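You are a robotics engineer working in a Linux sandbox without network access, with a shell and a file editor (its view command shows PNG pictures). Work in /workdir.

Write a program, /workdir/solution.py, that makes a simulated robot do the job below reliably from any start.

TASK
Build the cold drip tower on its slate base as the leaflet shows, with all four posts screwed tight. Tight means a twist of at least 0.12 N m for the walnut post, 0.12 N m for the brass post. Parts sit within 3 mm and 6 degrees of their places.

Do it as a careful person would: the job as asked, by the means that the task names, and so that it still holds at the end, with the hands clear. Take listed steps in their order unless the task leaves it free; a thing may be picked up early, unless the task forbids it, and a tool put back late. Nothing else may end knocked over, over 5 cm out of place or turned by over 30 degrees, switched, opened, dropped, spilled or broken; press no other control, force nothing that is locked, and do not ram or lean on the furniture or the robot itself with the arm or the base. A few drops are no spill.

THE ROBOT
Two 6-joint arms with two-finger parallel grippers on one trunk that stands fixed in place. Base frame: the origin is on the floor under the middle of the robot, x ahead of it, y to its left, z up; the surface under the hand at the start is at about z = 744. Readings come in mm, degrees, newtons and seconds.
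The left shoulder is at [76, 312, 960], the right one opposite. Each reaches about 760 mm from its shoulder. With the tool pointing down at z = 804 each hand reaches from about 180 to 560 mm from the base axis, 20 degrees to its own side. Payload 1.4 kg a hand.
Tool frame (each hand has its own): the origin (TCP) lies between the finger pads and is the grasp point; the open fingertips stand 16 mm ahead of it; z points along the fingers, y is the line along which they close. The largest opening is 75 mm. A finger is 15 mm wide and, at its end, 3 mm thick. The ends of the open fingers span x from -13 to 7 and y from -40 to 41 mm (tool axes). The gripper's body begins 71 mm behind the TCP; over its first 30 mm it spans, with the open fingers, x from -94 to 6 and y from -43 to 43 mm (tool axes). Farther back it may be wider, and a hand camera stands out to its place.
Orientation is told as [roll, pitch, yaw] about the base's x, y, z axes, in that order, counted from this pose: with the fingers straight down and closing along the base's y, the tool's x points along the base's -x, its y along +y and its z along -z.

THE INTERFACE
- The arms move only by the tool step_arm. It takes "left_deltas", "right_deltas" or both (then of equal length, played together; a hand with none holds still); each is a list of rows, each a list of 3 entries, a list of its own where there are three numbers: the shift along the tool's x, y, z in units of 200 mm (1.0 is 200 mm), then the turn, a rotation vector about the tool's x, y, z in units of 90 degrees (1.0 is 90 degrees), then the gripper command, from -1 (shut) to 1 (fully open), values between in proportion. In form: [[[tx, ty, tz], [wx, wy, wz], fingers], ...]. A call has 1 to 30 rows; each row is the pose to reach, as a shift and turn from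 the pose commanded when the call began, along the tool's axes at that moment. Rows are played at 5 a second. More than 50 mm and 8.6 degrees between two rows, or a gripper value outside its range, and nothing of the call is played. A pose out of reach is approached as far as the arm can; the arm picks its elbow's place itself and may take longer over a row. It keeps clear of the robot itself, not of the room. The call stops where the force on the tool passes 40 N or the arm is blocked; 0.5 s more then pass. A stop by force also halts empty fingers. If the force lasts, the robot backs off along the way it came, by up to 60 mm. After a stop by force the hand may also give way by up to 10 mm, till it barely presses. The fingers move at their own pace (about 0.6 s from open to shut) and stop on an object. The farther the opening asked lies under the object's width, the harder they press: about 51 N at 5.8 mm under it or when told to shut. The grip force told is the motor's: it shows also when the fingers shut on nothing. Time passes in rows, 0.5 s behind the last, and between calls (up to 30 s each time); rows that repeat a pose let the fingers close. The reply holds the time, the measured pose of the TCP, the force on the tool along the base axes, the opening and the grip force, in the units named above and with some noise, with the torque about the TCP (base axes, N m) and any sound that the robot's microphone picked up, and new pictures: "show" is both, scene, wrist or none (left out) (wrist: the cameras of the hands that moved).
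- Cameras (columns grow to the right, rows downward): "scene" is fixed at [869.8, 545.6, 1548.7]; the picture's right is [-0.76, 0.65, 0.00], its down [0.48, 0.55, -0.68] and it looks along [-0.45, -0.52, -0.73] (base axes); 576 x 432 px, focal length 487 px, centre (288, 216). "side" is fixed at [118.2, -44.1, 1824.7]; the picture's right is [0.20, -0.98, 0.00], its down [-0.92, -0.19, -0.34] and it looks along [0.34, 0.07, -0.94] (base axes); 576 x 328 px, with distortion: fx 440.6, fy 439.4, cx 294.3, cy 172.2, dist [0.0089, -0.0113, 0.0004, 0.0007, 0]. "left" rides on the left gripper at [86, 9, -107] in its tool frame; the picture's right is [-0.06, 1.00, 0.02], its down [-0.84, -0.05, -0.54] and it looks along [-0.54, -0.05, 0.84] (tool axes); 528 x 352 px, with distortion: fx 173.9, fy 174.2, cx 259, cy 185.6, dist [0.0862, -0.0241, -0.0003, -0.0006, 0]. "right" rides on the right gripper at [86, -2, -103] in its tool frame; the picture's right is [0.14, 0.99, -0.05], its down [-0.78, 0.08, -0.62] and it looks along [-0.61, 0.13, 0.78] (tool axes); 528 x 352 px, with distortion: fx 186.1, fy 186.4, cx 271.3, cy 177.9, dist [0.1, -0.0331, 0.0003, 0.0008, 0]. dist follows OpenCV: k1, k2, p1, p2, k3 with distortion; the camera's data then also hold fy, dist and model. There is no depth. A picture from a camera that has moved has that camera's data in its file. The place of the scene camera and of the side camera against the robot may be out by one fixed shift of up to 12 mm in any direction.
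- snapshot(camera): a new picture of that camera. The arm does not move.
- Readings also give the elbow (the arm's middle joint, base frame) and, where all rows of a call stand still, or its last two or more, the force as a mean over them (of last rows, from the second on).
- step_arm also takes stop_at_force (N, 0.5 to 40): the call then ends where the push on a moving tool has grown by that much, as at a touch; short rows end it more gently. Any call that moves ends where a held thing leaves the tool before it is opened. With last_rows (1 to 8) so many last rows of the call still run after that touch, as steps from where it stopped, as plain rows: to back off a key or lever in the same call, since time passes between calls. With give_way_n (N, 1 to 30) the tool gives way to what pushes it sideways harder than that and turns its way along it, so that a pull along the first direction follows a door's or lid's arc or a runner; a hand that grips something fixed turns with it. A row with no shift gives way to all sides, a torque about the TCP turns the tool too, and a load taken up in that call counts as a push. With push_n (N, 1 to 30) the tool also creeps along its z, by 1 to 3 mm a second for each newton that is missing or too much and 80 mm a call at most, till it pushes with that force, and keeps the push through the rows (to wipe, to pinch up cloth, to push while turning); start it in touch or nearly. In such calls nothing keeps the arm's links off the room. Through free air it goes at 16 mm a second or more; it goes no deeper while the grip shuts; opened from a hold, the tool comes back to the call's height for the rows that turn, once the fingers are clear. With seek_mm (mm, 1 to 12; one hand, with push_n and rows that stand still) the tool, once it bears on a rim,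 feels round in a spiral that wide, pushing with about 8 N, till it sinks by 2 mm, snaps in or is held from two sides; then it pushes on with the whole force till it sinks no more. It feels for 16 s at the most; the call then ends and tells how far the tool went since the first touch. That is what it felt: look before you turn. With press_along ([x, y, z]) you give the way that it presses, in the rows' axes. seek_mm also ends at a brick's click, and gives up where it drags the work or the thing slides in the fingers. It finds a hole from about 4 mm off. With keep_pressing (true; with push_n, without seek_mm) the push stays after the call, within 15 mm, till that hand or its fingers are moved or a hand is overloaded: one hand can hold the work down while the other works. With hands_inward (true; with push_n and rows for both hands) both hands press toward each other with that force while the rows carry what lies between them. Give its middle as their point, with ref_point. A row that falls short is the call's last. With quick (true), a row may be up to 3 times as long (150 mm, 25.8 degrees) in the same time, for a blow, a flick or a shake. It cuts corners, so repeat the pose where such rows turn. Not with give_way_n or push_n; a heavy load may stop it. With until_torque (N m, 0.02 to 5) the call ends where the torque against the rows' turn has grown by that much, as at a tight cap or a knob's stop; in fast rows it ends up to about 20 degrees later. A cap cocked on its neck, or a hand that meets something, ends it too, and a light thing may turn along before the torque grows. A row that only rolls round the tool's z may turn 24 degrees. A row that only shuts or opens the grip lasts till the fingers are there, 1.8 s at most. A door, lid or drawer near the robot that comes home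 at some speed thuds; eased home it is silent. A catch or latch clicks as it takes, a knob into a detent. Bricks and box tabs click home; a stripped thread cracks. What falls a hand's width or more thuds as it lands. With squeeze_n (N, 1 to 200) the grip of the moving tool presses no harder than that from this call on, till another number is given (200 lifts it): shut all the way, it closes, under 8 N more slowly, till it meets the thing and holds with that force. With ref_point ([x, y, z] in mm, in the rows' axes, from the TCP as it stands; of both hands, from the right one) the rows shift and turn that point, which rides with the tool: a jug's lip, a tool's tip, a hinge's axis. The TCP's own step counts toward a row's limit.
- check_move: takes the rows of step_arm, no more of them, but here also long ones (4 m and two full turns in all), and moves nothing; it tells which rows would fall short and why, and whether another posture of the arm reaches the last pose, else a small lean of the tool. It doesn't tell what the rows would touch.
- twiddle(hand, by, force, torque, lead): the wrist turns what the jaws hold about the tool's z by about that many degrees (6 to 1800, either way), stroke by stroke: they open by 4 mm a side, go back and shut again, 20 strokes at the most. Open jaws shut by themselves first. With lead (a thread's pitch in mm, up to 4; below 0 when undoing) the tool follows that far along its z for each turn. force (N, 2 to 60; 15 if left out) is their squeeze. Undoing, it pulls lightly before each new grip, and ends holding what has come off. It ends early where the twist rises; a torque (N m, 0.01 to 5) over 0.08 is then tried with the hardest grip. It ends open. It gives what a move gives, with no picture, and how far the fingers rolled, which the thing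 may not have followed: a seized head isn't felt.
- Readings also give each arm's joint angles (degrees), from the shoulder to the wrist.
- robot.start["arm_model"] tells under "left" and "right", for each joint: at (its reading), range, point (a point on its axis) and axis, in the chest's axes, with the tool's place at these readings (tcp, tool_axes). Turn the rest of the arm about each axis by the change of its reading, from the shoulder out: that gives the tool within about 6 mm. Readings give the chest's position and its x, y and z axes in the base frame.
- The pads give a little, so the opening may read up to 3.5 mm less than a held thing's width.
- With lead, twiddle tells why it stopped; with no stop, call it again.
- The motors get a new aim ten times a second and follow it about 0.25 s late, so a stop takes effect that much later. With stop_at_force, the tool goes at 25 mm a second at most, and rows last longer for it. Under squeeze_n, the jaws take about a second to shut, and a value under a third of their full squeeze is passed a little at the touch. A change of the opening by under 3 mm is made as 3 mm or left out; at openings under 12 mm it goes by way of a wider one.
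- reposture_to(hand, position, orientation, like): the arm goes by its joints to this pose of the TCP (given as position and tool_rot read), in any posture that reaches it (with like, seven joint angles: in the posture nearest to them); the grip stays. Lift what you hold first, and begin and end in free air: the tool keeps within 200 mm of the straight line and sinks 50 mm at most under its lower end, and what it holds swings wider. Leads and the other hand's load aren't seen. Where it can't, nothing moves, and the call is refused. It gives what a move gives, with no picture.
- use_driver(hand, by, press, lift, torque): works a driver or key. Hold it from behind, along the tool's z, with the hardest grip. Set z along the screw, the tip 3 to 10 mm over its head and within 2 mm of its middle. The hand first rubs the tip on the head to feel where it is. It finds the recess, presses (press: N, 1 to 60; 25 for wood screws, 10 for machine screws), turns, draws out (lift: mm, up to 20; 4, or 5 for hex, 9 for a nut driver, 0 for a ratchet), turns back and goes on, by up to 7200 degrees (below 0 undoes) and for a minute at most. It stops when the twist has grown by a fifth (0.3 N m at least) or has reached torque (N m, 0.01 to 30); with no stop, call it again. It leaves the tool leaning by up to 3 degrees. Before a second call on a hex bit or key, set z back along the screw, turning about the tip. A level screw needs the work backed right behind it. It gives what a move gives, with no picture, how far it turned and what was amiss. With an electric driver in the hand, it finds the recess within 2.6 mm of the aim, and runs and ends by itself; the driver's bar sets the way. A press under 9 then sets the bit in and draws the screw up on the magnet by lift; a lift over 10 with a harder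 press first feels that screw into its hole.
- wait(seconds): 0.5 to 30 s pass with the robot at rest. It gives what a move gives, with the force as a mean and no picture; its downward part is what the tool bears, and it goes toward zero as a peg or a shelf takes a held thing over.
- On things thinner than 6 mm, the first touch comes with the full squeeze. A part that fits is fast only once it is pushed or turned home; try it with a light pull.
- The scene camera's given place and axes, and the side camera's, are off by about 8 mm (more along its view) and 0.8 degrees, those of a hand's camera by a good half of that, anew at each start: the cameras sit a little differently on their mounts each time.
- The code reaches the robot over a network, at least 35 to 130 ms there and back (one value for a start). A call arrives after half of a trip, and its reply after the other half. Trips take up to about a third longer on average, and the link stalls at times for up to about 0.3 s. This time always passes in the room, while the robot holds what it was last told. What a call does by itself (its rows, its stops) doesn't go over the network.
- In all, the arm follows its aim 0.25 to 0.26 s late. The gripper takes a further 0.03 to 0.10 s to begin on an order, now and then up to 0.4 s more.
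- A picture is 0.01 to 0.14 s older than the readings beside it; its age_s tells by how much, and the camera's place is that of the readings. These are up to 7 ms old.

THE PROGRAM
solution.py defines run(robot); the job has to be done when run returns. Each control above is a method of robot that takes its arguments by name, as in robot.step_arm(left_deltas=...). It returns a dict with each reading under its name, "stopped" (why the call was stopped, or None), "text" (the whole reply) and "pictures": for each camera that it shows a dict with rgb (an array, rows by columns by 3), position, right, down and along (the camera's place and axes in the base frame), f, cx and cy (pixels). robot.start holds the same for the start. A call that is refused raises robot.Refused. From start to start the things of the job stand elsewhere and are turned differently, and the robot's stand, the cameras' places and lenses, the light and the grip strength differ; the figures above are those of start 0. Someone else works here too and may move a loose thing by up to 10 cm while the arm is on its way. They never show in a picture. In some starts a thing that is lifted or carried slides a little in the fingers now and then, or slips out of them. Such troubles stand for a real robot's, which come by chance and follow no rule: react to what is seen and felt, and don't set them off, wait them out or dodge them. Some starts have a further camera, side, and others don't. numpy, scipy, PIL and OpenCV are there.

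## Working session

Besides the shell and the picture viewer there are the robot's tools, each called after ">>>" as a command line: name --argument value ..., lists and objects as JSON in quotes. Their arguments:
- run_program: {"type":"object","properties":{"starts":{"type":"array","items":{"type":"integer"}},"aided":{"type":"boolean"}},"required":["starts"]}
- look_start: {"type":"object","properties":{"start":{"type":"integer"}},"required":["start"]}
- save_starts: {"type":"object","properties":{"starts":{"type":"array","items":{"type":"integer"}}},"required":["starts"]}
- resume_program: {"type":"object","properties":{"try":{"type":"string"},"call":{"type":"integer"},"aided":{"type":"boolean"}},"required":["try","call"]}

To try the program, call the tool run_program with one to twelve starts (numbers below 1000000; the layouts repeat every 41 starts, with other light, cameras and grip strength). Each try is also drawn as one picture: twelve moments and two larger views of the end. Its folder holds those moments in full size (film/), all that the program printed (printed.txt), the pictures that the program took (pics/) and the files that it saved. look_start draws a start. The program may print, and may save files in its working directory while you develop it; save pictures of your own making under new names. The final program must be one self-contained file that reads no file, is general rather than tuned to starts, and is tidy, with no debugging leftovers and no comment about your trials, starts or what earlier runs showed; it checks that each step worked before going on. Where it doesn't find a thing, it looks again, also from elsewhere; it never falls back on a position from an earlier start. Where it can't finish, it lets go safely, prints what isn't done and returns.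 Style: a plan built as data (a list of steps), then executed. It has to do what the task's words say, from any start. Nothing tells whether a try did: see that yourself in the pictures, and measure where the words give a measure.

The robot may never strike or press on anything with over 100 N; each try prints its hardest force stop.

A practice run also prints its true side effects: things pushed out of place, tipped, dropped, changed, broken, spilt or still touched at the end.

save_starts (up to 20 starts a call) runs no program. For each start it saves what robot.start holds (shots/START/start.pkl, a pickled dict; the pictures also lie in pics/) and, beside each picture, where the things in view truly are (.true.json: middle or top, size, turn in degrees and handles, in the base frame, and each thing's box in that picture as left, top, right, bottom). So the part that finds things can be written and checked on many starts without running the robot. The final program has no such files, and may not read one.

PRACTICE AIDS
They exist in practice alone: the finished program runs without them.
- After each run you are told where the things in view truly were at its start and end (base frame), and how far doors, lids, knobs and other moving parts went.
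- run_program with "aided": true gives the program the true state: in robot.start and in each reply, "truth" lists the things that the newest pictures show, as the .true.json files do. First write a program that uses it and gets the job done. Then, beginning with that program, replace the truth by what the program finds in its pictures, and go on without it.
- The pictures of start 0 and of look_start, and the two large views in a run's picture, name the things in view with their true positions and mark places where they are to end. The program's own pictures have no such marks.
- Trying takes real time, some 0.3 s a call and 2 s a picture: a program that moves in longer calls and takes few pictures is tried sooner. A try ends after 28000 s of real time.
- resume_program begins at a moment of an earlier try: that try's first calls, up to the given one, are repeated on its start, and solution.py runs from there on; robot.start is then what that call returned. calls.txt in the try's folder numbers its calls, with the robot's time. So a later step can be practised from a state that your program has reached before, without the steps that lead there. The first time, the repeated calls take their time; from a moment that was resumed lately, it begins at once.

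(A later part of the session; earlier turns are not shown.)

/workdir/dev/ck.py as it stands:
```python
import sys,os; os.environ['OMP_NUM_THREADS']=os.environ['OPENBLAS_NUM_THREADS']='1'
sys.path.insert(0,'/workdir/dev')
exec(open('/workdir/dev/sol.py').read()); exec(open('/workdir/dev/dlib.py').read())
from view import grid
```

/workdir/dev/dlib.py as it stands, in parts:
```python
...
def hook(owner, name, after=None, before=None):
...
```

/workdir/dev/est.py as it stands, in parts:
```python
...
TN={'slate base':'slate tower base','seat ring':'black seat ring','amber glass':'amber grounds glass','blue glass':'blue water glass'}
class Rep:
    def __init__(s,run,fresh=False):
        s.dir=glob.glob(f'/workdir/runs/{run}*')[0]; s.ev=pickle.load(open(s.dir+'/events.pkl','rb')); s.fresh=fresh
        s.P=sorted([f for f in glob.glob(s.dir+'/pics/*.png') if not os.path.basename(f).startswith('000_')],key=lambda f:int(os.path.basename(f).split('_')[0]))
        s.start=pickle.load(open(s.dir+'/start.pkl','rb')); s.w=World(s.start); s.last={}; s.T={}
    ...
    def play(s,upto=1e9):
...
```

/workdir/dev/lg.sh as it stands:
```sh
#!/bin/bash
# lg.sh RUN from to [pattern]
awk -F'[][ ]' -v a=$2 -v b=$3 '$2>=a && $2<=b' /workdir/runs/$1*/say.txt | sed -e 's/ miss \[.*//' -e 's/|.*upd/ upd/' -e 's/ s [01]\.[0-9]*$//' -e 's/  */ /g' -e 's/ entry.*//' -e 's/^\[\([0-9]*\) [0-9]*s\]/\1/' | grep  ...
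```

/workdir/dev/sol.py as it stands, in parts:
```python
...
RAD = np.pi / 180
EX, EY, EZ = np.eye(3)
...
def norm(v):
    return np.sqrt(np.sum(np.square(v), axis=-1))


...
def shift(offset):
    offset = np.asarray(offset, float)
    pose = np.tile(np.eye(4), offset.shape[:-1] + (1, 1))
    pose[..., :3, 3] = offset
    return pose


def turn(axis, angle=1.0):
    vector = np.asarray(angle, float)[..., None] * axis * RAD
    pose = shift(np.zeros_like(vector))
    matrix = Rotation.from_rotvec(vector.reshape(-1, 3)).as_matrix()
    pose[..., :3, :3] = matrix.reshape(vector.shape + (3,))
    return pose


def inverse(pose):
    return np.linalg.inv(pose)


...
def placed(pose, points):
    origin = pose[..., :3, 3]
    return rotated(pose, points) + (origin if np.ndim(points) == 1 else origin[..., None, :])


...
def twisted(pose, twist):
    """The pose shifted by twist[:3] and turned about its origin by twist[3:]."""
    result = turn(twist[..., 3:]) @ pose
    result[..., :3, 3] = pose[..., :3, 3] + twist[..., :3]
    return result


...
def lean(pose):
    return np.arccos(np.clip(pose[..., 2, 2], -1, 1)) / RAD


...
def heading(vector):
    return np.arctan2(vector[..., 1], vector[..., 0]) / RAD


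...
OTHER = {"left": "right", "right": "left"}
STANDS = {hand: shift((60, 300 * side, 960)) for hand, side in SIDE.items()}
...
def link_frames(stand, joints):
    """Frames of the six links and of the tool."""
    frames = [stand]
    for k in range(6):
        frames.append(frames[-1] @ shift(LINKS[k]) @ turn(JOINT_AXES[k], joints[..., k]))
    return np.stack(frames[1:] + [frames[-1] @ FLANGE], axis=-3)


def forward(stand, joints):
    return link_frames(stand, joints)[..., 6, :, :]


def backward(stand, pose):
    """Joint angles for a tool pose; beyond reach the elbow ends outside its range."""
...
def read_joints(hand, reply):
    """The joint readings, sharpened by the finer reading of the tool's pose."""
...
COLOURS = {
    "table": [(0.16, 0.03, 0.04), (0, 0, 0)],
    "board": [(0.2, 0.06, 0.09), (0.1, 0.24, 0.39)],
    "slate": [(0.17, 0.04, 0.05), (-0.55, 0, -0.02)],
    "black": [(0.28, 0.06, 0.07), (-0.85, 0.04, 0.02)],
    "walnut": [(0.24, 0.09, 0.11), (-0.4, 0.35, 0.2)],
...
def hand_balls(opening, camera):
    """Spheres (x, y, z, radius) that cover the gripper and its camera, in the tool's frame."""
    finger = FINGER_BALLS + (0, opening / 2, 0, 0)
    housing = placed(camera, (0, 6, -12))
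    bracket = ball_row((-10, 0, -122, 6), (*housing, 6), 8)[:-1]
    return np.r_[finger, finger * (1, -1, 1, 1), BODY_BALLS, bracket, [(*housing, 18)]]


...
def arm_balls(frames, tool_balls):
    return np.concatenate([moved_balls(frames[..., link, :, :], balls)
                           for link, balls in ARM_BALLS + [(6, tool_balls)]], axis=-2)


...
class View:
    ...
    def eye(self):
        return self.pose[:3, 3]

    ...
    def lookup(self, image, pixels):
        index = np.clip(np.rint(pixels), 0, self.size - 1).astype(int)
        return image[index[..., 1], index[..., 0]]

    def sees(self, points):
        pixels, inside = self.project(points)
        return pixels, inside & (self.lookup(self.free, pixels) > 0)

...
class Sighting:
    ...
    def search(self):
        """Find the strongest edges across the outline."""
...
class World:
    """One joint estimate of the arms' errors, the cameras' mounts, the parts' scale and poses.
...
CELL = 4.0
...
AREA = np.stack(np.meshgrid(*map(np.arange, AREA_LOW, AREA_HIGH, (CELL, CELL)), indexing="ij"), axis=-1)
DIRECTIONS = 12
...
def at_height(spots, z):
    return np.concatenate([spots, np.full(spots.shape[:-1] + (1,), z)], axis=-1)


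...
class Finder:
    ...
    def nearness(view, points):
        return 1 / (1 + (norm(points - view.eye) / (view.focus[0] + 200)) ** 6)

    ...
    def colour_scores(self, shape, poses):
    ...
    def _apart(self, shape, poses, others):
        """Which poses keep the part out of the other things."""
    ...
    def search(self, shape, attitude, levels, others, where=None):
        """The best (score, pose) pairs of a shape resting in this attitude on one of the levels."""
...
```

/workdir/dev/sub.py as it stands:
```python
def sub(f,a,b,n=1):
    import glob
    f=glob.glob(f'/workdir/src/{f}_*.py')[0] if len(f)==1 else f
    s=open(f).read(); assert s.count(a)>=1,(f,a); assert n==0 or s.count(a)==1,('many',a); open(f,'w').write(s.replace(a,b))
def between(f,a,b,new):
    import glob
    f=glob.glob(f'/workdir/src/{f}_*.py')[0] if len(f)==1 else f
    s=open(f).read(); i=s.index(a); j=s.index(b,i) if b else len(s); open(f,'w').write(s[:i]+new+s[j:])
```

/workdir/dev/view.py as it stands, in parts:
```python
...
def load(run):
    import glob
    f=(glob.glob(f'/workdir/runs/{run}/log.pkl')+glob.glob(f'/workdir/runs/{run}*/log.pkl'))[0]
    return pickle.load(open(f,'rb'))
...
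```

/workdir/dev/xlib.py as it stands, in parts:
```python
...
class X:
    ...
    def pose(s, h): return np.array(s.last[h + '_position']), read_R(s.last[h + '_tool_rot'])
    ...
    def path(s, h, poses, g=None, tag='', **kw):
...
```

```bash
cd /workdir/dev; cat > t32.py <<'E'
from est import *
import resource,time,tracemalloc
R=Rep('020_start69',fresh=True); t=time.time(); tracemalloc.start(); P={}; ST=[]
def bef(*a,**k):
    c,p=tracemalloc.get_traced_memory(); tracemalloc.reset_peak(); return c
def mem(owner,name):
    def aft(r,m,*a,**k):
        c,p=tracemalloc.get_traced_memory(); P[name]=max(P.get(name,(0,0)),(round(p/1e6),round(m/1e6))); tracemalloc.reset_peak()
    hook(owner,name,aft,bef)
for n in ('fit_mount','match_features','triangulate','table_grey','find_base','find_parts','edge_maps'): mem(None,n)
for n in [n for n,f in vars(Finder).items() if callable(f) and not isinstance(f,staticmethod)]: mem(Finder,n)
for n in ('fit_edges','fit_features','apply'): mem(Adjustment,n)
list(R.play(83)); print(P,resource.getrusage(0).ru_maxrss/1e3,time.time()-t)
E
python3 t32.py; sed -n 1,300p ../src/d_finding.py
```

```text
{'apply': (448, 446), 'fit_edges': (446, 436), 'fit_mount': (102, 78), 'match_features': (92, 78), 'fit_features': (86, 79), 'triangulate': (78, 78), 'table_grey': (79, 78), 'edge_maps': (207, 190), '__init__': (257, 78), 'raster': (479, 479), 'colour_scores': (484, 476), '_apart': (672, 370), '_outline': (463, 463), 'edge_scores': (481, 438), '_climb': (438, 438), 'search': (438, 433), 'find_base': (310, 252), 'find': (434, 434), 'find_parts': (435, 323), 'table_top': (324, 323)} 789.384 59.62302279472351
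# ----------------------------------------------------------------- finding

CELL = 4.0
AREA_LOW, AREA_HIGH = np.array([120.0, -680.0]), np.array([760.0, 680.0])
AREA = np.stack(np.meshgrid(*map(np.arange, AREA_LOW, AREA_HIGH, (CELL, CELL)), indexing="ij"), axis=-1)
DIRECTIONS = 12
LEAST_SCORE, SURE_SCORE = 0.2, 0.38
FOUND_SPREAD = (2, 2, 2, 3, 3, 2)


def at_height(spots, z):
    return np.concatenate([spots, np.full(spots.shape[:-1] + (1,), z)], axis=-1)


def on_map(raster, points):
    index = np.clip(np.rint((points[..., :2] - AREA_LOW) / CELL), 0, np.array(raster.shape) - 1).astype(int)
    return raster[index[..., 0], index[..., 1]]


def tint(rgb):
    level = np.log(np.maximum(rgb, 0) + 8)
    return np.stack([level.mean(axis=-1), level[..., 0] - level[..., 1], level[..., 1] - level[..., 2]], axis=-1)


def table_grey(views, height):
    """The tint of the bare table in one camera's views."""
    spots = at_height(AREA[30:-20:3, 50:-40:3], height)
    tints = []
    for view in views:
        pixels, seen = view.sees(spots)
        tints.append(tint(view.lookup(view.smooth, pixels[seen])))
    tints = np.concatenate(tints)
    warmth = tints[:, 1] + tints[:, 2]
    cool = tints[warmth < np.percentile(warmth, 15) + 0.12]
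    return np.r_[np.percentile(cool[:, 0], 60), np.median(cool[:, 1:], axis=0)]


def triangulate(matches):
    points = []
    for first, second, a, b in matches:
        a, b, line = rotated(first.pose, a), rotated(second.pose, b), second.eye - first.eye
        normal = np.cross(a, b)
        depth = np.sum(np.cross(line, b) * normal, axis=1) / norm(normal) ** 2
        good = (norm(normal) > 0.25) & (np.abs(unit(normal) @ line) < 2) & (depth > 150)
        points.append((first.eye + a * depth[:, None])[good])
    return np.concatenate(points)


def edge_maps(view):
    """Edge strength for each direction, once sharp and once spread out."""
    image = cv2.GaussianBlur(view.smooth, (0, 0), 0.6)
    dx, dy = cv2.Sobel(image, -1, 1, 0) / 8, cv2.Sobel(image, -1, 0, 1) / 8
    xx, xy, yy = (dx * dx).sum(axis=2), (dx * dy).sum(axis=2), (dy * dy).sum(axis=2)
    size, angle = np.sqrt(xx + yy), np.arctan2(2 * xy, xx - yy) / 2
    strength = size ** 2 / (size ** 2 + 8) * np.sqrt(size / (cv2.dilate(size, np.ones((7, 7), np.uint8)) + 1e-6))
    maps = np.zeros((2, DIRECTIONS) + size.shape, np.uint8)
    for k in range(DIRECTIONS):
        maps[0, k] = 255 * strength * cv2.pow(np.cos(angle - np.float32(k * np.pi / DIRECTIONS)), 10)
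        maps[1, k] = cv2.dilate(maps[0, k], cv2.getStructuringElement(cv2.MORPH_ELLIPSE, (5, 5)))
    return maps


class Finder:
    """Searches a set of views for parts, by their colours and outlines."""

    SAMPLES = 48

    def __init__(self, world, views):
        self.world, self.views = world, views
        self.maps = {view: edge_maps(view) for view in views}
        self.tints = {view: (tint(view.smooth) - world.greys[view.hand]).astype(np.float32) for view in views}
        self.layers, self.rasters, self.outlines = {}, {}, {}
        self.random = np.random.default_rng(0)
        for view in views:
            world.aim(view)

    @staticmethod
    def nearness(view, points):
        return 1 / (1 + (norm(points - view.eye) / (view.focus[0] + 200)) ** 6)

    def raster(self, colour, height):
        """For each cell of the table's area, how well the views agree on this colour at this height."""
        level = round(height / CELL)
        if level not in self.layers:
            spots = at_height(AREA, level * CELL).reshape(-1, 3)
            self.layers[level] = []
            for view in self.views:
                weights = self.nearness(view, spots)
                cells = np.flatnonzero(weights > 0.08)
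                pixels, seen = view.sees(spots[cells])
                self.layers[level].append((cells[seen].astype(np.int32), weights[cells[seen]].astype(np.float32),
                                           view.lookup(self.tints[view], pixels[seen])))
        if (colour, level) not in self.rasters:
            spread, *shades = np.array(COLOURS[colour], np.float32)
            votes, total = np.zeros((2, AREA.size // 2))
            for cells, weights, tints in self.layers[level]:
                misses = [np.square((tints - shade) / spread).sum(axis=1) for shade in shades]
                votes[cells] += weights * np.exp(-0.2 * np.min(misses, axis=0))
                total[cells] += weights
            self.rasters[colour, level] = (votes / (total + 0.1)).reshape(AREA.shape[:2])
        return self.rasters[colour, level]

    def colour_scores(self, shape, poses):
        scores = np.ones(len(poses))
        for colour, spots in shape.paint:
            points = placed(poses, spots * self.world.scale)
            levels, found = np.rint(points[..., 2] / CELL), np.zeros(points.shape[:2])
            for level in np.unique(levels):
                found[levels == level] = on_map(self.raster(colour, level * CELL), points[levels == level])
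            scores *= found.mean(axis=1) ** (1 / len(shape.paint))
        return scores

    def _outline(self, shape, way):
        """An even choice of a shape's edge points and tangents, as seen from one direction."""
        if (shape, way) not in self.outlines:
            eye = unit(np.array(way, float)) * 320
            samples, seen = shape.outline(eye[None])
            point, tangent, first, second = np.moveaxis(samples[seen], 1, 0)
            across = np.cross(tangent, unit(eye - point))
            border = np.sum(across * first, axis=1) * np.sum(across * second, axis=1) > 0
            share = np.cumsum(norm(across) * np.where(border, 1, 0.4))
            chosen = np.searchsorted(share, (np.arange(self.SAMPLES) + 0.5) / self.SAMPLES * share[-1])
            self.outlines[shape, way] = np.r_[point[chosen], (point + 0.5 * tangent)[chosen]]
        return self.outlines[shape, way]

    def edge_scores(self, shape, poses, spread):
        votes, total = np.zeros((2, len(poses)))
        middles = placed(poses, EZ * shape.height / 2)
        for view in self.views:
            weights = self.nearness(view, middles)
            near = np.flatnonzero((weights > 0.12) & view.project(middles)[1])
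            if len(near) == 0:
                continue
            eyes = np.einsum("nij,ni->nj", poses[near, :3, :3], view.eye - poses[near, :3, 3])
            ways = np.rint(unit(eyes) * 7).astype(int)
            _, first, index = np.unique(ways @ (400, 20, 1), return_index=True, return_inverse=True)
            outlines = np.array([self._outline(shape, tuple(way)) for way in ways[first].tolist()])
            pixels, seen = view.sees(placed(poses[near], outlines[index] * self.world.scale))
            seen, along = seen[:, :self.SAMPLES], pixels[:, self.SAMPLES:] - pixels[:, :self.SAMPLES]
            direction = np.rint((heading(along) + 90) * DIRECTIONS / 180).astype(int) % DIRECTIONS
            column, row = np.moveaxis(np.rint(pixels[:, :self.SAMPLES] * seen[..., None]).astype(int), -1, 0)
            votes[near] += weights[near] * np.mean(self.maps[view][spread, direction, row, column] * seen, axis=1)
            total[near] += weights[near] * seen.mean(axis=1)
        return votes / 255 / (total + 0.15)

    def _climb(self, shape, poses, freedom):
        """Improve each pose by ever smaller random twists about the part's middle."""
        middle = shift(EZ * shape.height * self.world.scale / 2)
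        rests, count = poses[:, 2, :3], len(poses)
        for size, spread in ((1, 1), (1, 1), (0.6, 1), (0.6, 0), (0.4, 0), (0.3, 0), (0.2, 0), (0.12, 0)):
            twists = self.random.normal(size=(count, 40, 6)) * freedom * size
            twists[:, 0] = 0
            tried = twisted((poses @ middle)[:, None], twists) @ inverse(middle)
            scores = self.edge_scores(shape, tried.reshape(-1, 4, 4), spread).reshape(count, -1)
            scores -= 0.05 * norm(tried[..., 2, :3] - rests[:, None])
            poses = tried[np.arange(count), scores.argmax(axis=1)]
        return poses, scores.max(axis=1)

    def _apart(self, shape, poses, others):
        """Which poses keep the part out of the other things."""
        scale = self.world.scale
        spots = np.concatenate([spots for _, spots in shape.paint] + [[EZ * shape.height / 2]])
        points, apart = placed(poses, spots * scale), np.ones(len(poses), bool)
        for thing in others:
            local = placed(inverse(self.world.pose_of(thing)), points) / scale
            extent = np.abs(thing.shape.edges[:, 0, :2]).max(axis=0)
            inside = (np.all(np.abs(local[..., :2]) < extent, axis=-1) & (norm(local[..., :2]) < thing.shape.radius)
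                      & (local[..., 2] > -12) & (local[..., 2] < (thing.shape.height + 6 if thing.shape.round else 16)))
            apart &= inside.mean(axis=1) < 0.25
        return apart

    def search(self, shape, attitude, levels, others, where=None):
        """The best (score, pose) pairs of a shape resting in this attitude on one of the levels."""
        lying = is_lying(attitude)
        turns = turn(EZ, np.arange(0, 360, 20) if lying else [0] if shape.round else np.arange(0, 180, 6))
        coarse = 1 if shape.round and shape.radius < 20 else 2
        spots = AREA[::coarse, ::coarse].reshape(-1, 2)
        if self.world.top is not None:
            spots = spots[on_map(self.world.top, spots) > -CELL]
        if where is not None:
            spots = spots[norm(spots - where[:2]) < 170]
        poses, scores = np.zeros((0, 4, 4)), np.zeros(0)
        for level, turning in product(levels, turns):
            tried = shift(at_height(spots, level)) @ turning @ attitude
            found = self.colour_scores(shape, tried)
            poses, scores = np.r_[poses, tried[found > 0.2]], np.r_[scores, found[found > 0.2]]
        order = np.argsort(-scores)
        order = order[self._apart(shape, poses[order], others)][:15000 if len(turns) == 1 else 4000]
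        if len(order) == 0:
            return []
        order = order[scores[order] > 0.5 * scores[order[0]]]
        poses = poses[order]
        scores = self.edge_scores(shape, poses, 1) * np.sqrt(scores[order])
        marks = placed(poses, np.array([(0, 0, 0), (0, 0, min(shape.height, 30))])).reshape(-1, 6)
        peaks = []
        while len(peaks) < 10 and scores.max() > 0:
            peaks.append(scores.argmax())
            scores[norm(marks - marks[peaks[-1]]) < 11] = 0
        tilt = min(6, 250 / shape.radius) * (lying or 20 < shape.radius < 100)
        freedom = (2.5, 2.5, 1.5, tilt, tilt, 6 * lying if shape.round else 2)
        poses, scores = self._climb(shape, poses[peaks], np.array(freedom))
        scores *= np.sqrt(self.colour_scores(shape, poses)) * self._apart(shape, poses, others)
        return [(scores[k], poses[k]) for k in np.argsort(-scores)]

    def grope(self, thing, spread, axes):
        """Move a thing to where its outline fits best, within a wide spread about its believed pose."""
        carrier = self.world.carrier(thing, self.views[0].postures)
        transfer = twist_transfer(axes[:3, 3], np.zeros(3))
        for size, blurred in ((1, 1), (0.5, 1), (0.25, 1), (0.12, 0), (0.06, 0)):
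            twists = np.r_[np.zeros((1, 6)), self.random.normal(size=(int(200 + 1500 * size), 6))] * spread * size
            tried = twisted(thing.pose, twists @ transfer.T)
            thing.pose = tried[self.edge_scores(thing.shape, carrier @ tried, blurred).argmax()]

    def find(self, shape, least_score, where=None):
        """The pose of the likeliest part of this shape that the world does not hold yet."""
        world = self.world
        others = [t for t in world.things if not t.holder and (t.shape is BOARD) == (shape is BOARD)]
        others += [t for t in world.phantoms if t.shape is shape]
        levels = [world.table] + [world.table + BOARD.height * world.scale] * (shape is not BOARD)
        if where is not None and norm(where[:2] - world.base.pose[:2, 3]) < 150:
            levels += [world.pose_of(t)[2, 3] + 2 * t.shape.box[2] * world.scale
                       for t in others if not t.shape.round and (t.parent or t is world.base)]
        found = self.search(shape, np.eye(4), levels, others, where)
        if shape.height > 2.2 * shape.radius and not (found and found[0][0] > SURE_SCORE):
            found += self.search(shape, lying_attitude(shape, world.scale), levels, others, where)
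        score, pose = max(found, key=lambda pair: pair[0], default=(0, None))
        return pose if score > least_score else None

    def table_top(self):
        """Rasters of the distance to the table's edge, and to the nearest spot that is not bare table."""
        bare = (self.raster("table", self.world.table) > 0.4).astype(np.uint8)
        bare = cv2.morphologyEx(bare, cv2.MORPH_OPEN, np.ones((5, 5), np.uint8))
        patch = max(cv2.findContours(bare, cv2.RETR_EXTERNAL, cv2.CHAIN_APPROX_SIMPLE)[0], key=cv2.contourArea)
        corners = [(placed(t.pose, t.shape.edges[:, 0] * self.world.scale)[:, :2] - AREA_LOW)[:, ::-1] / CELL
                   for t in self.world.things]
        hull = cv2.convexHull(np.concatenate([patch[:, 0]] + corners).astype(np.int32))
        top = cv2.fillConvexPoly(np.zeros_like(bare), hull, 1)
        inside, beyond, free = (CELL * cv2.distanceTransform(mask, cv2.DIST_L2, 3) for mask in (top, 1 - top, bare * top))
        return inside - beyond, free


def lying_attitude(shape, scale):
    return shift(EZ * 0.95 * shape.radius * scale) @ turn(EY, 90) @ shift(-EZ * shape.height * scale / 2)


def find_base(finder, rough_height):
    """Locate the base, and with it the table's height and the size of the parts."""
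    world, found = finder.world, []
    for world.scale in (0.94, 1.0, 1.06):
        found += [(score, world.scale, pose)
                  for score, pose in finder.search(BASE, np.eye(4), rough_height + np.arange(-28, 5, 8), [])]
    score, world.scale, pose = max(found, key=lambda entry: entry[0], default=(0, 1.0, None))
    if score < SURE_SCORE:
        raise Failed("the slate base was not found")
    world.base = world.add(BASE, aligned(pose, EZ), (3, 3, 3, 0.05, 0.05, 2))
    Adjustment(world, finder.views).fit_edges([world.base], rounds=3)


def seat_on_supports(world, things):
    """Tell the model that the parts which seem to stand flat on the table or a board do so."""
    adjustment, terms = Adjustment(world, []), []
    for thing in things:
        under = [t for t in world.things if t.shape is BOARD and t is not thing
                 and np.abs(placed(inverse(t.pose), thing.pose[:3, 3]))[:2].max() < BOARD.box[0] * world.scale]
        support, rise = (under[0], BOARD.height * world.scale) if under else (world.base, 0)
        miss = np.r_[support.pose[2, 3] + rise - thing.pose[2, 3], np.cross(thing.pose[:3, 2], EZ)[:2] / RAD]
        if abs(miss[0]) < 4 and lean(thing.pose) * RAD * thing.shape.radius < 2.5:
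            links = np.zeros((3, len(adjustment.gone)))
            links[:, thing.slot] = np.eye(6)[2:5]
            links[0, support.slot.start + 2] = -1
            weights = np.diag(np.array([0.7, 0.1, 0.1]) ** -2)
            terms.append((links, weights, weights @ miss))
    adjustment.apply(adjustment.solve(terms))


def find_parts(finder, shapes, where=None):
    """Add those of the shapes to the world that the views show, the plainest first."""
    world, things, shapes = finder.world, [], sorted(shapes, key=lambda s: (s is SERVER, -s.radius * s.height))
    for least_score in (SURE_SCORE, LEAST_SCORE):
        for shape in list(shapes):
            pose = finder.find(shape, least_score, where)
            if pose is not None:
                things.append(world.add(shape, pose, FOUND_SPREAD))
                shapes.remove(shape)
    Adjustment(world, finder.views).fit_edges(things)
    seat_on_supports(world, things)


def find_base_again(finder):
    """Locate the base after it has been shifted, with all that stands on it."""
    world, old = finder.world, finder.world.base.pose
    score, pose = (finder.search(BASE, np.eye(4), [world.table], [], old[:3, 3]) + [(0, None)])[0]
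    if score < LEAST_SCORE:
        raise Failed("the slate base was not found")
    turned = (heading(pose[:, 0]) - heading(old[:, 0]) + 90) % 180 - 90
    world.base.pose = twisted(old, np.r_[(pose - old)[:2, 3], 0, 0, 0, turned])
    world.loosen(world.base.slot, 6 * LOOSE_DRIFT)
    Adjustment(world, finder.views).fit_edges([world.base], rounds=3)
```

```bash
cd /workdir && python3 - <<'E'
import sys; sys.path.insert(0,'/workdir/dev')
from sub import *
sub('d','"""Edge strength for each direction, once sharp and once spread out."""','"""The edges\' strength and direction, and at half size their spread-out strength for each direction."""')
between('d','    maps = np.zeros((2, DIRECTIONS)','class Finder','''    disc = cv2.getStructuringElement(cv2.MORPH_ELLIPSE, (5, 5))
    spread = [cv2.dilate(strength * cv2.pow(np.cos(angle - np.float32(k * np.pi / DIRECTIONS)), 10), disc)[::2, ::2]
              for k in range(DIRECTIONS)]
    return np.float16(np.dstack([strength, angle])), np.uint8(255 * np.array(spread))


''')
sub('d','''        self.tints = {view: (tint(view.smooth) - world.greys[view.hand]).astype(np.float32) for view in views}
        self.layers, self.rasters, self.outlines = {}, {}, {}
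''','''        self.rasters, self.outlines = {}, {}
''')
between('d','        if level not in self.layers:','        return self.rasters[colour, level]','''        if (colour, level) not in self.rasters:
            spots = at_height(AREA, level * CELL).reshape(-1, 3)
            spread, *shades = np.array(COLOURS[colour], np.float32)
            votes, total = np.zeros((2, len(spots)), np.float32)
            for view in self.views:
                weights = self.nearness(view, spots)
                cells = np.flatnonzero(weights > 0.08)
                pixels, seen = view.sees(spots[cells])
                cells, tints = cells[seen], tint(view.lookup(view.smooth, pixels[seen])) - self.world.greys[view.hand]
                misses = [np.square((tints - shade) / spread).sum(axis=1) for shade in shades]
                votes[cells] += weights[cells] * np.exp(-0.2 * np.min(misses, axis=0))
                total[cells] += weights[cells]
            self.rasters[colour, level] = np.float16(votes / (total + 0.1)).reshape(AREA.shape[:2])
''')
between('d','            seen, along = seen[:, :self.SAMPLES]','    def _climb','''            seen, across = seen[:, :self.SAMPLES], heading(pixels[:, self.SAMPLES:] - pixels[:, :self.SAMPLES]) + 90
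            strengths = self._strengths(view, pixels[:, :self.SAMPLES] * seen[..., None], across, spread)
            votes[near] += weights[near] * np.mean(strengths * seen, axis=1)
            total[near] += weights[near] * seen.mean(axis=1)
        return votes / (total + 0.15)

''')
sub('d','''    def edge_scores(self''','''    def _strengths(self, view, pixels, across, spread):
        sharp, wide = self.maps[view]
        if spread:
            column, row = np.moveaxis(np.rint(pixels / 2).astype(int), -1, 0)
            return wide[np.rint(across * DIRECTIONS / 180).astype(int) % DIRECTIONS, row, column] / 255
        found = view.lookup(sharp, pixels)
        return found[..., 0] * np.cos(found[..., 1] - across * RAD) ** 10

    def edge_scores(self''')
sub('d','''            poses, scores = np.r_[poses, tried[found > 0.2]], np.r_[scores, found[found > 0.2]]
        order = np.argsort(-scores)
        order = order[self._apart(shape, poses[order], others)][:15000 if len(turns) == 1 else 4000]
        if len(order) == 0:
            return []
        order = order[scores[order] > 0.5 * scores[order[0]]]
        poses = poses[order]
        scores = self.edge_scores(shape, poses, 1) * np.sqrt(scores[order])
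''','''            likely = np.flatnonzero(found > (scores[-1] if len(scores) == most else 0.2))
            likely = likely[in_batches(lambda batch: self._apart(shape, batch, others), tried[likely])]
            poses, scores = np.r_[poses, tried[likely]], np.r_[scores, found[likely]]
            order = np.argsort(-scores)[:most]
            poses, scores = poses[order], scores[order]
        if len(poses) == 0:
            return []
        poses = poses[scores > 0.5 * scores[0]]
        scores = in_batches(lambda batch: self.edge_scores(shape, batch, 1), poses) * np.sqrt(scores[:len(poses)])
''')
sub('d','poses, scores = np.zeros((0, 4, 4)), np.zeros(0)','poses, scores, most = np.zeros((0, 4, 4)), np.zeros(0), 15000 if len(turns) == 1 else 4000')
sub('d','found = self.colour_scores(shape, tried)\n','found = in_batches(lambda batch: self.colour_scores(shape, batch), tried)\n')
sub('d','''def tint(rgb):''','''def in_batches(function, rows):
    return np.concatenate([function(batch) for batch in np.array_split(rows, len(rows) // 1500 + 1)])


def tint(rgb):''')
E
python3 dev/build.py dev/dlib.py dev/evt.py; cd dev; python3 t32.py; cat t8.py t14.py off.py | head -100; ls /workdir/runs | grep -E "^0(09|10)" | tr '\n' ' '
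```

```text
{'apply': (143, 142), 'fit_edges': (142, 132), 'fit_mount': (102, 78), 'match_features': (92, 78), 'fit_features': (86, 79), 'triangulate': (78, 78), 'table_grey': (79, 78), 'edge_maps': (136, 111), '__init__': (112, 78), 'raster': (140, 132), 'colour_scores': (134, 134), '_apart': (135, 134), '_outline': (137, 137), '_strengths': (140, 138), 'edge_scores': (137, 134), '_climb': (134, 134), 'search': (133, 128), 'find_base': (116, 112), 'find': (130, 130), 'find_parts': (131, 115), 'table_top': (116, 115)} 325.864 56.006341218948364
from off import *
import glob
from multiprocessing import Pool
ALL=[LONG_DECK,SHORT_DECK,BLUE_GLASS,AMBER_GLASS,COVER,FILTER,SPREADER,NOZZLE,SERVER,COASTER]+[WALNUT_POST,BRASS_POST,RING,FINIAL]*2
def report(w,T):
    b=w.base; tb=shift((*T[0]['centre'][:2],T[0]['foot_top_z'][0]))@turn(EZ,T[0]['yaw'])
    if tb[:3,0]@b.pose[:3,0]<0: tb=tb@turn(EZ,180)
    G=tb@inverse(b.pose); out=f"z {b.pose[2,3]:.1f} {tb[2,3]} scale {w.scale:.3f} {T[0]['size'][0]/190:.3f} n {len(w.things)} clutter {w.clutter.n} xmin {w.clutter.data[:,0].min()}"
    for th in w.things[3:]:
        sh=th.shape;p=th.pose; c=placed(G@p,EZ*sh.height*w.scale/2); e=min([(norm(c-t['centre']),lean(p)-t['tilt']) for t in T if SH[t['name']].name==sh.name]+[(99,0)])
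        if (e[0]>9 or abs(e[1])>2) and 'post' not in sh.name and 'holder' not in sh.name: out+=f' {sh.name}(E{e[0]:.0f},{e[1]:.0f})'
    return out
def job(d):
    L=load(d); V=xviews(L,['scan']); w=World(L[0]['o']); T=L[0]['o']['truth']; t0=time.time()
    survey(w,V,ALL)
    pickle.dump((w,V),open(f'tmp/f{d}.pkl','wb'))
    return f"{d} t {time.time()-t0:.0f} "+report(w,T)
if __name__=='__main__':
    for o in Pool(2).imap(job,[d[5:] for d in sorted(glob.glob('runs/010_*'))]): print(o)
from est import *
for run in sys.argv[1:]:
    R=Rep(run); L=pickle.load(open(R.dir+'/calls.pkl','rb')); last=None
    for i,(n,kw,o) in enumerate(L):
        b=[(x['centre'],x['yaw']) for x in o.get('truth') or [] if x['name']=='slate tower base']
        if b and b!=last and i<400: print(i+1,b,end=' '); last=b
    print()
    w=undump(R.dir+'/c0054.pkl').world; T=L[1][2]['truth']; A=[];B=[];N=[]
    for x in T:
        c=[placed(t.pose,EZ*t.shape.height*w.scale/2) for t in w.things if TN.get(t.shape.name,t.shape.name)==x['name']]
        if c: A.append(min(c,key=lambda p:norm(p-x['centre']))); B.append(x['centre']); N.append(x['name'])
    A=np.array(A);B=np.array(B); r=Rotation.align_vectors(B-B.mean(0),A-A.mean(0))[0]; E=r.apply(A-A.mean(0))-(B-B.mean(0))
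    print('shift',(A-B).mean(0),'rot',r.as_rotvec()/RAD,'scale',norm(A-A.mean(0)).sum()/norm(B-B.mean(0)).sum(),w.scale,T[0]['size'][0]/190,'rms',E.std(0))
    for h in SIDE: print(h,w.errors[h].reshape(4,6).round(2).tolist(),twist_between(STANDS[h],w.stands[h]))
import os; os.environ['OMP_NUM_THREADS']=os.environ['OPENBLAS_NUM_THREADS']='1'
import sys,time; sys.path.insert(0,'/workdir/dev')
import sol
from sol import *; from view import *; from plot import plot
np.set_printoptions(precision=2, suppress=True, linewidth=200)
def xviews(L,tags):
    V=[]
    for p in pics(L):
        if p['tag'] in tags and p['cam'] in SIDE:
            po={}
            for h in SIDE:
                T=np.eye(4);T[:3,3],T[:3,:3]=p['cmd'][h]; po[h]=posture_of(h,p['st'],backward(STANDS[h],T))
            V.append(View(p['cam'],p,po))
    return V
SH={s.name:s for s in vars(sol).values() if isinstance(s,Shape)}; SH.update({'slate tower base':BASE,'black seat ring':RING,'amber grounds glass':AMBER_GLASS,'blue water glass':BLUE_GLASS})
def draw(view,S,sc=3,crop=None):
    im=cv2.resize(view.rgb,None,fx=sc,fy=sc,interpolation=cv2.INTER_CUBIC)
    for t,l in S.items():
        for s in l:
            if s.view is view:
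                m=s._matches(s.moved,.8).max(1)
                for p,n,d,q in zip(s.pixels,s.normals,s.moved,m):
                    cv2.circle(im,tuple(np.rint(((p+n*d+.5)*sc-.5)).astype(int)),1,(0,255,0) if q>.3 else (255,0,255),-1)
    im=im[::-1,::-1]
    if crop: im=im[int(crop[1]*sc):int(crop[3]*sc),int(crop[0]*sc):int(crop[2]*sc)]
    return np.ascontiguousarray(im)
def tri(obs):
    A=np.zeros((3,3));b=np.zeros(3)
    for v,(x,y) in obs:
        d=rotated(v.pose,v.rays(np.array([[527.-x,351.-y]])))[0]; M=np.eye(3)-np.outer(d,d); A+=M;b+=M@v.eye
    return np.linalg.solve(A,b)
cv2.setNumThreads(1)
def add_truth(w,T,sp=.4):
    w.scale=T[0]['size'][0]/190; w.covariance[0,0]=.2**2
    for t in T:
        if t['tilt']==0:
            sh=SH[t['name']]; z=(t['centre'][2]-sh.height*w.scale/2+t['foot_top_z'][0])/2
            w.add(sh,shift((*t['centre'][:2],z))@turn(EZ,t['yaw']),[sp,sp,sp,.05,.05,.5])
def crops(w,S,t,n=4,size=300):
    l=sorted(S[t],key=lambda s:-s.trust.sum())[:n]; out=[]
    for s in l:
        v=s.view; lo,hi=s.pixels.min(0),s.pixels.max(0); c=(lo+hi)/2; sc=size/((hi-lo).max()*1.15+8)
        A=np.array([[-sc,0,size/2+sc*c[0]],[0,-sc,size/2+sc*c[1]]]); im=cv2.warpAffine(v.rgb,A,(size,size),flags=cv2.INTER_CUBIC)
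        m=s._matches(s.moved,.8).max(1)
        for p,q in zip(s.pixels+s.normals*s.moved[:,None],m): cv2.circle(im,tuple(np.rint(A@np.r_[p,1]).astype(int)),1,(0,255,0) if q>.3 else (255,0,255),-1)
        cv2.putText(im,f'{s.support:.2f}',(2,12),0,.45,(255,255,0)); out.append(im)
    return out+[np.zeros((size,size,3),np.uint8)]*(n-len(out))
def rigid(P,Q):
    P=np.array(P);Q=np.array(Q); R=Rotation.align_vectors(Q-Q.mean(0),P-P.mean(0))[0].as_matrix(); G=np.eye(4);G[:3,:3]=R;G[:3,3]=Q.mean(0)-R@P.mean(0); return G
def lock(d):
    G=np.eye(4)
    for sp in (8,4,2):
        w,V,T=pickle.load(open(f'/workdir/tmp/w{d}.pkl','rb')); add_truth(w,T,sp); P0=[t.pose for t in w.things]
        for t in w.things: t.pose=aligned(G@t.pose,EZ); w.loosen(t.slot,[0,0,0,.01,.01,1.5])
        S=Adjustment(w,V[:26]).fit_edges(list(w.things),False,3 if sp>2 else 2)
        good=[k for k,t in enumerate(w.things) if np.mean([s.support for s in S[t]])>.68]
        G=rigid([P0[k][:3,3] for k in good],[w.things[k].pose[:3,3] for k in good]) if len(good)>5 else w.things[0].pose@inverse(P0[0])
    if len(V)>26: S=Adjustment(w,V[26:]).fit_edges(list(w.things),False,3)
    return w,V,P0,G,S
009_start82 010_start41 010_start43 010_start47 010_start49 010_start52 010_start56 010_start58 010_start69 010_start72 010_start74 010_start76 010_start81 
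```

```bash
cd /workdir/dev; cat > t33.py <<'E'
"""survey report on recorded runs: t33.py pattern..."""
from est import *
from multiprocessing import Pool
import time
def report(w,T):
    b=w.base; B=[x for x in T if x['name']=='slate tower base'][0]; tb=shift((*B['centre'][:2],B['foot_top_z'][0]))@turn(EZ,B['yaw'])
    if tb[:3,0]@b.pose[:3,0]<0: tb=tb@turn(EZ,180)
    G=tb@inverse(b.pose); out=f"dz {b.pose[2,3]-tb[2,3]:.0f} scale {w.scale/(B['size'][0]/190):.3f} n {len(w.things)}"
    for th in w.things[3:]:
        sh=th.shape;p=th.pose; c=placed(G@p,EZ*sh.height*w.scale/2); e=min([(norm(c-t['centre']),lean(p),t['tilt']) for t in T if t['name']==TN.get(sh.name,sh.name)]+[(99,lean(p),0)])
        if (e[0]>9 and 'post' not in sh.name and 'holder' not in sh.name) or abs(e[1]-e[2])>2.5: out+=f' {sh.name}(E{e[0]:.0f},{e[1]:.0f}/{e[2]})'
    return out
def job(d):
    R=Rep(d,fresh=True); t=time.time()
    try: list(R.play([n for name,n,a in R.ev if name=='survey'][0]+.5))
    except Failed as f: return f'{d} {f}'
    return f"{d} t {time.time()-t:.0f} "+report(R.w,R.start['truth'])
if __name__=='__main__':
    for o in Pool(2).imap(job,[f.split('/')[-2] for p in sys.argv[1:] for f in sorted(glob.glob(f'/workdir/runs/{p}*/events.pkl'))]): print(o)
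E
sed -i "s#glob.glob(f'/workdir/runs/{run}\*')\[0\]#sorted(glob.glob(f'/workdir/runs/{run}*'))[0]#" est.py; python3 t33.py 020; ./lg.sh 020_start101 2066 2112; ./lg.sh 020_start103 1940 1966 "settle|plan|follow"
```

```text
020_start101 t 47 dz 3 scale 0.999 n 22
020_start103 t 46 dz 3 scale 0.992 n 22
020_start108 t 47 dz 5 scale 0.993 n 22 drip spreader(E7,4/0)
020_start69 t 47 dz 1 scale 0.988 n 22
020_start85 t 50 dz 1 scale 0.992 n 22 drip spreader(E4,11/0)
020_start98 t 46 dz -0 scale 0.991 n 22
2066 travel r 1 [ 260. -461. 1000.] [ 0.1 -0.8 0.2 -0.4 0.1 0.5]
2070 travel l 1 [531. 295. 841.] [-17.4 9.1 -2.3 0.1 1.5 1.8]
2071 obs l brass_finial=0.94 upd [-0.3 -0.2 0. 0. 0. 0. ]
2071 plan brass_finial [469. 299. 751.] lean 0 left tilt 18 grip 0 merit -32.3 RELAY
2075 travel l 1 [433. 303. 831.] [-15.3 5.1 1.2 0.1 1.2 1.2]
2076 obs l brass_finial=0.91 upd [ 0.2 -0.3 -0. 0. -0. -0. ]
2078 follow l 7 [-17.8 4.6 0.5 0. 1.2 1.1] tz 0.07
2080 settle l [-16.3 4.7 0.8 0.3 1.2 1.5]
2081 obs l brass_finial=0.92 upd [ 0.1 0. -0. 0. 0. 0. ]
2083 follow l 8 [-17.4 3.2 -0.3 -0.1 1.1 1.2] tz 0.1
2085 settle l [-17.7 4.6 -0.6 0.1 1.2 1.2]
2087 settle l [-15.5 3.3 1.2 0.2 1. 1.2]
2089 settle l [-15.2 3.3 1.2 0.2 1.1 1.2]
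2089 FAILED the fingers did not get round the brass finial in carry_out>bring>pick
2091 follow l 10 [-15.9 1.6 1.2 0.3 1.3 1. ] tz -0.08
2091 plan brass_finial [469. 298. 751.] lean 0 left tilt 6 grip 0 merit -26.0 RELAY
2091 plan brass_finial [396. 319. 750.] lean 0 left tilt 6 grip 0 merit -29.4 RELAY
2093 travel l 1 [528. 337. 845.] [-16.3 7.1 -1.9 0.1 1.1 1.3]
2094 obs l brass_finial=0.95 upd [ 0.1 0.5 -0. -0. 0. 0. ]
2094 plan brass_finial [470. 299. 751.] lean 0 left tilt 18 grip 0 merit -25.8 RELAY
2098 travel l 1 [442. 312. 834.] [-9.6 3.2 4.1 0.1 0.1 1.3]
2099 obs l brass_finial=0.95 upd [ 0.2 -0.3 0. -0. -0. -0. ]
2101 follow l 7 [-13. 4.5 1.7 0.2 0.7 1.2] tz -0.11
2103 settle l [-15.7 5. 0.2 0.2 1. 1.3]
2104 obs l brass_finial=0.94 upd [ 0.2 0.4 -0. -0. -0. -0. ]
2106 follow l 8 [-16. 2.5 -0.5 0.1 1.1 0.7] tz -0.06
2108 settle l [-15.5 3.6 0.6 0.1 1.1 0.9]
2110 settle l [-15.2 3.1 -0.6 0.1 1.1 1. ]
2112 settle l [-16.2 3.2 -1.5 0.2 1.2 0.8]
2112 FAILED the fingers did not get round the brass finial in carry_out>bring>pick
1940 follow l 10 [-1.5 0.1 -1.2 0.2 0.1 -0. ] tz -0.01
1942 plan blue_glass [ 564. -151. 744.] lean 0 left tilt 54 grip 0 merit -10.3 
1947 plan blue_glass [ 565. -151. 744.] lean 0 left tilt 54 grip 0 merit -10.3 
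1954 follow l 6 [-1.4 0.9 0.2 0.1 -0. -0.1] tz 0.08
1956 settle l [-0.8 2.2 -2.5 0.2 0.2 0.1]
1959 follow l 5 [-0.6 0.9 1.3 -0.2 -0.1 -0. ] tz 0.05
1961 settle l [-1. -0.3 -3.1 0.2 0.1 0.1]
1963 settle l [-1.3 -0.1 1.9 0. -0.2 0. ]
1965 settle l [-3.3 0.5 -4.5 0.5 0.4 0. ]
```

```bash
cd /workdir/dev; ./lg.sh 020_start101 1900 2070 "(travel|settle|follow) l|SHORT|STEP" | head -24; python3 - <<'E'
import pickle,glob,collections,re
c=collections.Counter()
for f in glob.glob('/workdir/runs/020*/calls.pkl'):
    for i,(n,kw,o) in enumerate(pickle.load(open(f,'rb'))):
        for l in o['text'].split('\n'):
            if not l.startswith(('left_','right_','time','chest')):
                k=re.sub(r'[\d.]+','#',l)[:200]; c[n,k]+=1
                if c[n,k]<3 and n!='snapshot': print(f[14:26],i+1,n,l[:330])
print([(k[1][:30],v) for k,v in c.items()])
E
```

```text
1925 travel l 1 [ 522. 131. 1096.] [-5.5 6.1 -2.3 0. 1.3 1.6]
1956 STEP drip nozzle
1958 travel l 1 [ 243. 460. 1006.] [-17.3 -0.2 5.9 0.1 1.1 1.7]
1982 travel l 1 [ 514. 126. 1023.] [-6.3 6.2 -1.2 0.3 1. 1.5]
2015 STEP walnut cover
2017 travel l 1 [ 244. 460. 1005.] [-16.3 0.2 5.2 0.5 1.1 1.3]
2041 travel l 1 [ 442. 147. 1181.] [-5.1 1.4 1.3 -0.1 1. 1.3]
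2064 STEP first finial
2070 travel l 1 [531. 295. 841.] [-17.4 9.1 -2.3 0.1 1.5 1.8]
020_start69/ 1 check_move every row is in reach
020_start69/ 2 step_arm left joints allow a turn about the tool's z of: [110.0, -130.0]
020_start69/ 3 check_move every row is in reach
020_start69/ 4 step_arm right joints allow a turn about the tool's z of: [130.0, -110.0]
020_start69/ 6 step_arm left joints allow a turn about the tool's z of: [90.0, -160.0]
020_start69/ 45 step_arm right joints allow a turn about the tool's z of: [160.0, -90.0]
020_start69/ 84 step_arm right joints allow a turn about the tool's z of: [240.0, 0.0]
020_start69/ 87 step_arm right joints allow a turn about the tool's z of: [240.0, 0.0]
020_start69/ 337 step_arm left joints allow a turn about the tool's z of: [90.0, 0.0]
020_start69/ 340 step_arm left joints allow a turn about the tool's z of: [240.0, 0.0]
020_start101 1683 step_arm stopped in row 6 (left hand): the held thing left the tool; the commanded pose is now the measured one
020_start101 1858 step_arm stopped in row 5 (right hand): the held thing left the tool; the commanded pose is now the measured one
020_start85/ 1937 check_move right hand would fall short: row 7, 8, 9, 10, 11, 12, 13, 14, 15, 16, 17, 18, 19, 20, 21, 22, 23, 24, 25, 26, 27, 28, 29, 30 (row 7: the arm would meet the other arm; short by 8.0 mm and 3.0 degrees; another posture of the arm reaches the last pose)
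020_start85/ 1938 check_move right hand would fall short: row 7, 8, 9, 10, 11, 12, 13, 14, 15, 16, 17, 18, 19, 20, 21, 22, 23, 24, 25, 26, 27, 28, 29, 30 (row 7: the arm would meet the other arm; short by 9.0 mm and 2.0 degrees; another posture of the arm reaches the last pose)
020_start85/ 1939 check_move right hand would fall short: row 8, 9, 10, 11, 12, 13, 14, 15, 16, 17, 18, 19, 20, 21, 22, 23, 24, 25, 26, 27, 28, 29, 30 (row 8: the arm would meet the other arm; short by 15.0 mm and 4.0 degrees; another posture of the arm reaches the last pose)
020_start85/ 1940 check_move right hand would fall short: row 8, 9, 10, 11, 12, 13, 14, 15, 16, 17, 18, 19, 20, 21, 22, 23, 24, 25, 26, 27, 28, 29, 30 (row 8: the arm would meet the other arm; short by 12.0 mm and 3.0 degrees; another posture of the arm reaches the last pose)
020_start85/ 1941 check_move right hand would fall short: row 9 (row 9: the arm would meet the other arm; short by 18.0 mm and 4.0 degrees; another posture of the arm reaches the last pose)
020_start103 481 check_move right hand would fall short: row 1, 2, 3, 4, 5, 6, 7, 8, 9 (row 1: the arm would meet the other arm; short by 6.0 mm and 1.0 degrees; another posture of the arm reaches the last pose)
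020_start103 482 check_move right hand would fall short: row 1, 2, 3, 4, 5 (row 1: the arm would meet the other arm; short by 9.0 mm and 1.0 degrees; another posture of the arm reaches the last pose)
020_start103 483 check_move right hand would fall short: row 1, 2 (row 1: the arm would meet the other arm; short by 9.0 mm and 1.0 degrees; another posture of the arm reaches the last pose)
020_start103 485 step_arm right hand out of reach, approached as far as the arm can: row 1 (row 1: the arm would meet the other arm; short by 10.0 mm and 2.0 degrees)
020_start103 1451 check_move right hand would fall short: row 1, 2, 3, 4, 5 (row 1: the arm would meet the other arm; short by 16.0 mm and 1.0 degrees; another posture of the arm reaches the last pose)
020_start103 1452 check_move right hand would fall short: row 1, 2 (row 1: the arm would meet the other arm; short by 11.0 mm and 1.0 degrees; another posture of the arm reaches the last pose)
020_start103 2120 check_move right hand would fall short: row 19, 20, 21, 22, 23, 24, 25, 26 (row 19: the arm would meet the other arm; short by 32.0 mm and 5.0 degrees; another posture of the arm reaches the last pose)
020_start103 2121 check_move right hand would fall short: row 19, 20, 21, 22, 23, 24, 25, 26 (row 19: the arm would meet the other arm; short by 39.0 mm and 6.0 degrees; another posture of the arm reaches the last pose)
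[('every row is in reach', 4806), ('left joints allow a turn about', 2585), ('right joints allow a turn abou', 2137), ('taken', 2755), ('right joints allow a turn abou', 28), ('left joints allow a turn about', 56), ('stopped in row # (left hand): ', 1), ('stopped in row # (right hand):', 1), ('right hand would fall short: r', 2), ('right hand would fall short: r', 2), ('right hand would fall short: r', 1), ('right hand would fall short: r', 1), ('right hand would fall short: r', 2), ('right hand would fall short: r', 2), ('right hand out of reach, appro', 1), ('right hand would fall short: r', 5)]
```

```bash
cd /workdir/dev; grep -n -B1 -A1 repost ../runs/020_start101/calls.txt | head; grep -c repost ../runs/020_start10[13]/calls.txt; ./lg.sh 020_start101 1678 1730 "(travel|settle|follow) l|SHORT|STEP" | head -8; cat > t34.py <<'E'
from ck import *
import re
for d,ns in (('020_start85',(1937,1972)),('020_start103',(481,1451,2120))):
    L=pickle.load(open(f'/workdir/runs/{d}/calls.pkl','rb')); w=World(pickle.load(open(f'/workdir/runs/{d}/start.pkl','rb')))
    for n in ns:
        name,kw,o=L[n-1]; st=[x[2] for x in L[:n] if x[0]=='step_arm'][-1]; h=list(kw)[0][:-7]; k=int(re.search(r'row (\d+)',o['text'])[1])
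        T=forward(STANDS[h],read_joints(h,st)); oh=OTHER[h]; B=arm_balls(link_frames(STANDS[oh],read_joints(oh,st)),hand_balls(st[oh+'_gripper_width'],w.mounts[oh])); out=[]
        for r in ([[[0]*3,[0]*3]]+kw[h+'_deltas'])[max(0,k-2):k+2]:
            q=backward(STANDS[h],T@twisted(np.eye(4),np.r_[np.array(r[0])*200,np.array(r[1])*90])); A=arm_balls(link_frames(STANDS[h],q),hand_balls(st[h+'_gripper_width'],w.mounts[h]))
            g=norm(A[:,None,:3]-B[:,:3])-A[:,None,3]-B[:,3]; i,j=np.unravel_index(g.argmin(),g.shape); out.append((round(g.min()),int(i),int(j)))
        print(d,n,k,out,len(A),q.round(),read_joints(oh,st).round())
E
python3 t34.py
```

```text
1683-1683 2290.8 s step_arm
1684:1684 2291.6 s reposture_to
1685-1685 2291.6 s check_move
--
1858-1858 2540.5 s step_arm
1859:1859 2541.2 s reposture_to
1860-1860 2541.3 s check_move
../runs/020_start101/calls.txt:2
../runs/020_start103/calls.txt:1
1679 settle l [ 0.3 0.3 1.1 0.1 -0.2 0. ]
1690 travel l 1 [ 261. 459. 1000.] [ 1.2 -1. 0.3 0. 0.1 -0.5]
1694 travel l 1 [478. 220. 914.] [ 0.9 0.2 0.1 -0.2 -0.1 0. ]
1697 travel l 1 [380. 253. 920.] [ 0.8 0.7 2. -0.1 -0.1 -0.3]
1700 travel l 1 [393. 228. 915.] [ 1.2 1.4 1.5 -0.1 -0.1 -0.1]
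1703 travel l 1 [402. 325. 918.] [ 2.1 -0.3 0.9 0.2 0.1 0.2]
1706 travel l 1 [ 261. 459. 1001.] [ 1.2 -0.9 0.9 0. -0.3 -0.2]
1708 travel l 1 [431. 216. 848.] [ 0.8 1.2 1.9 -0.5 0.1 0.5]
020_start85 1937 7 [(40, 10, 105), (36, 10, 105), (35, 9, 105), (28, 9, 105)] 106 [ 53.  52.  -6. -23. -22. -28.] [-30.  33. -40.  67.  -3.   1.]Traceback (most recent call last):
  File "/workdir/dev/t34.py", line 6, in <module>
    name,kw,o=L[n-1]; st=[x[2] for x in L[:n] if x[0]=='step_arm'][-1]; h=list(kw)[0][:-7]; k=int(re.search(r'row (\d+)',o['text'])[1])
                                                                                                  ~~~~~~~~~~~~~~~~~~~~~~~~~~~~~~~~~^^^
TypeError: 'NoneType' object is not subscriptable
```

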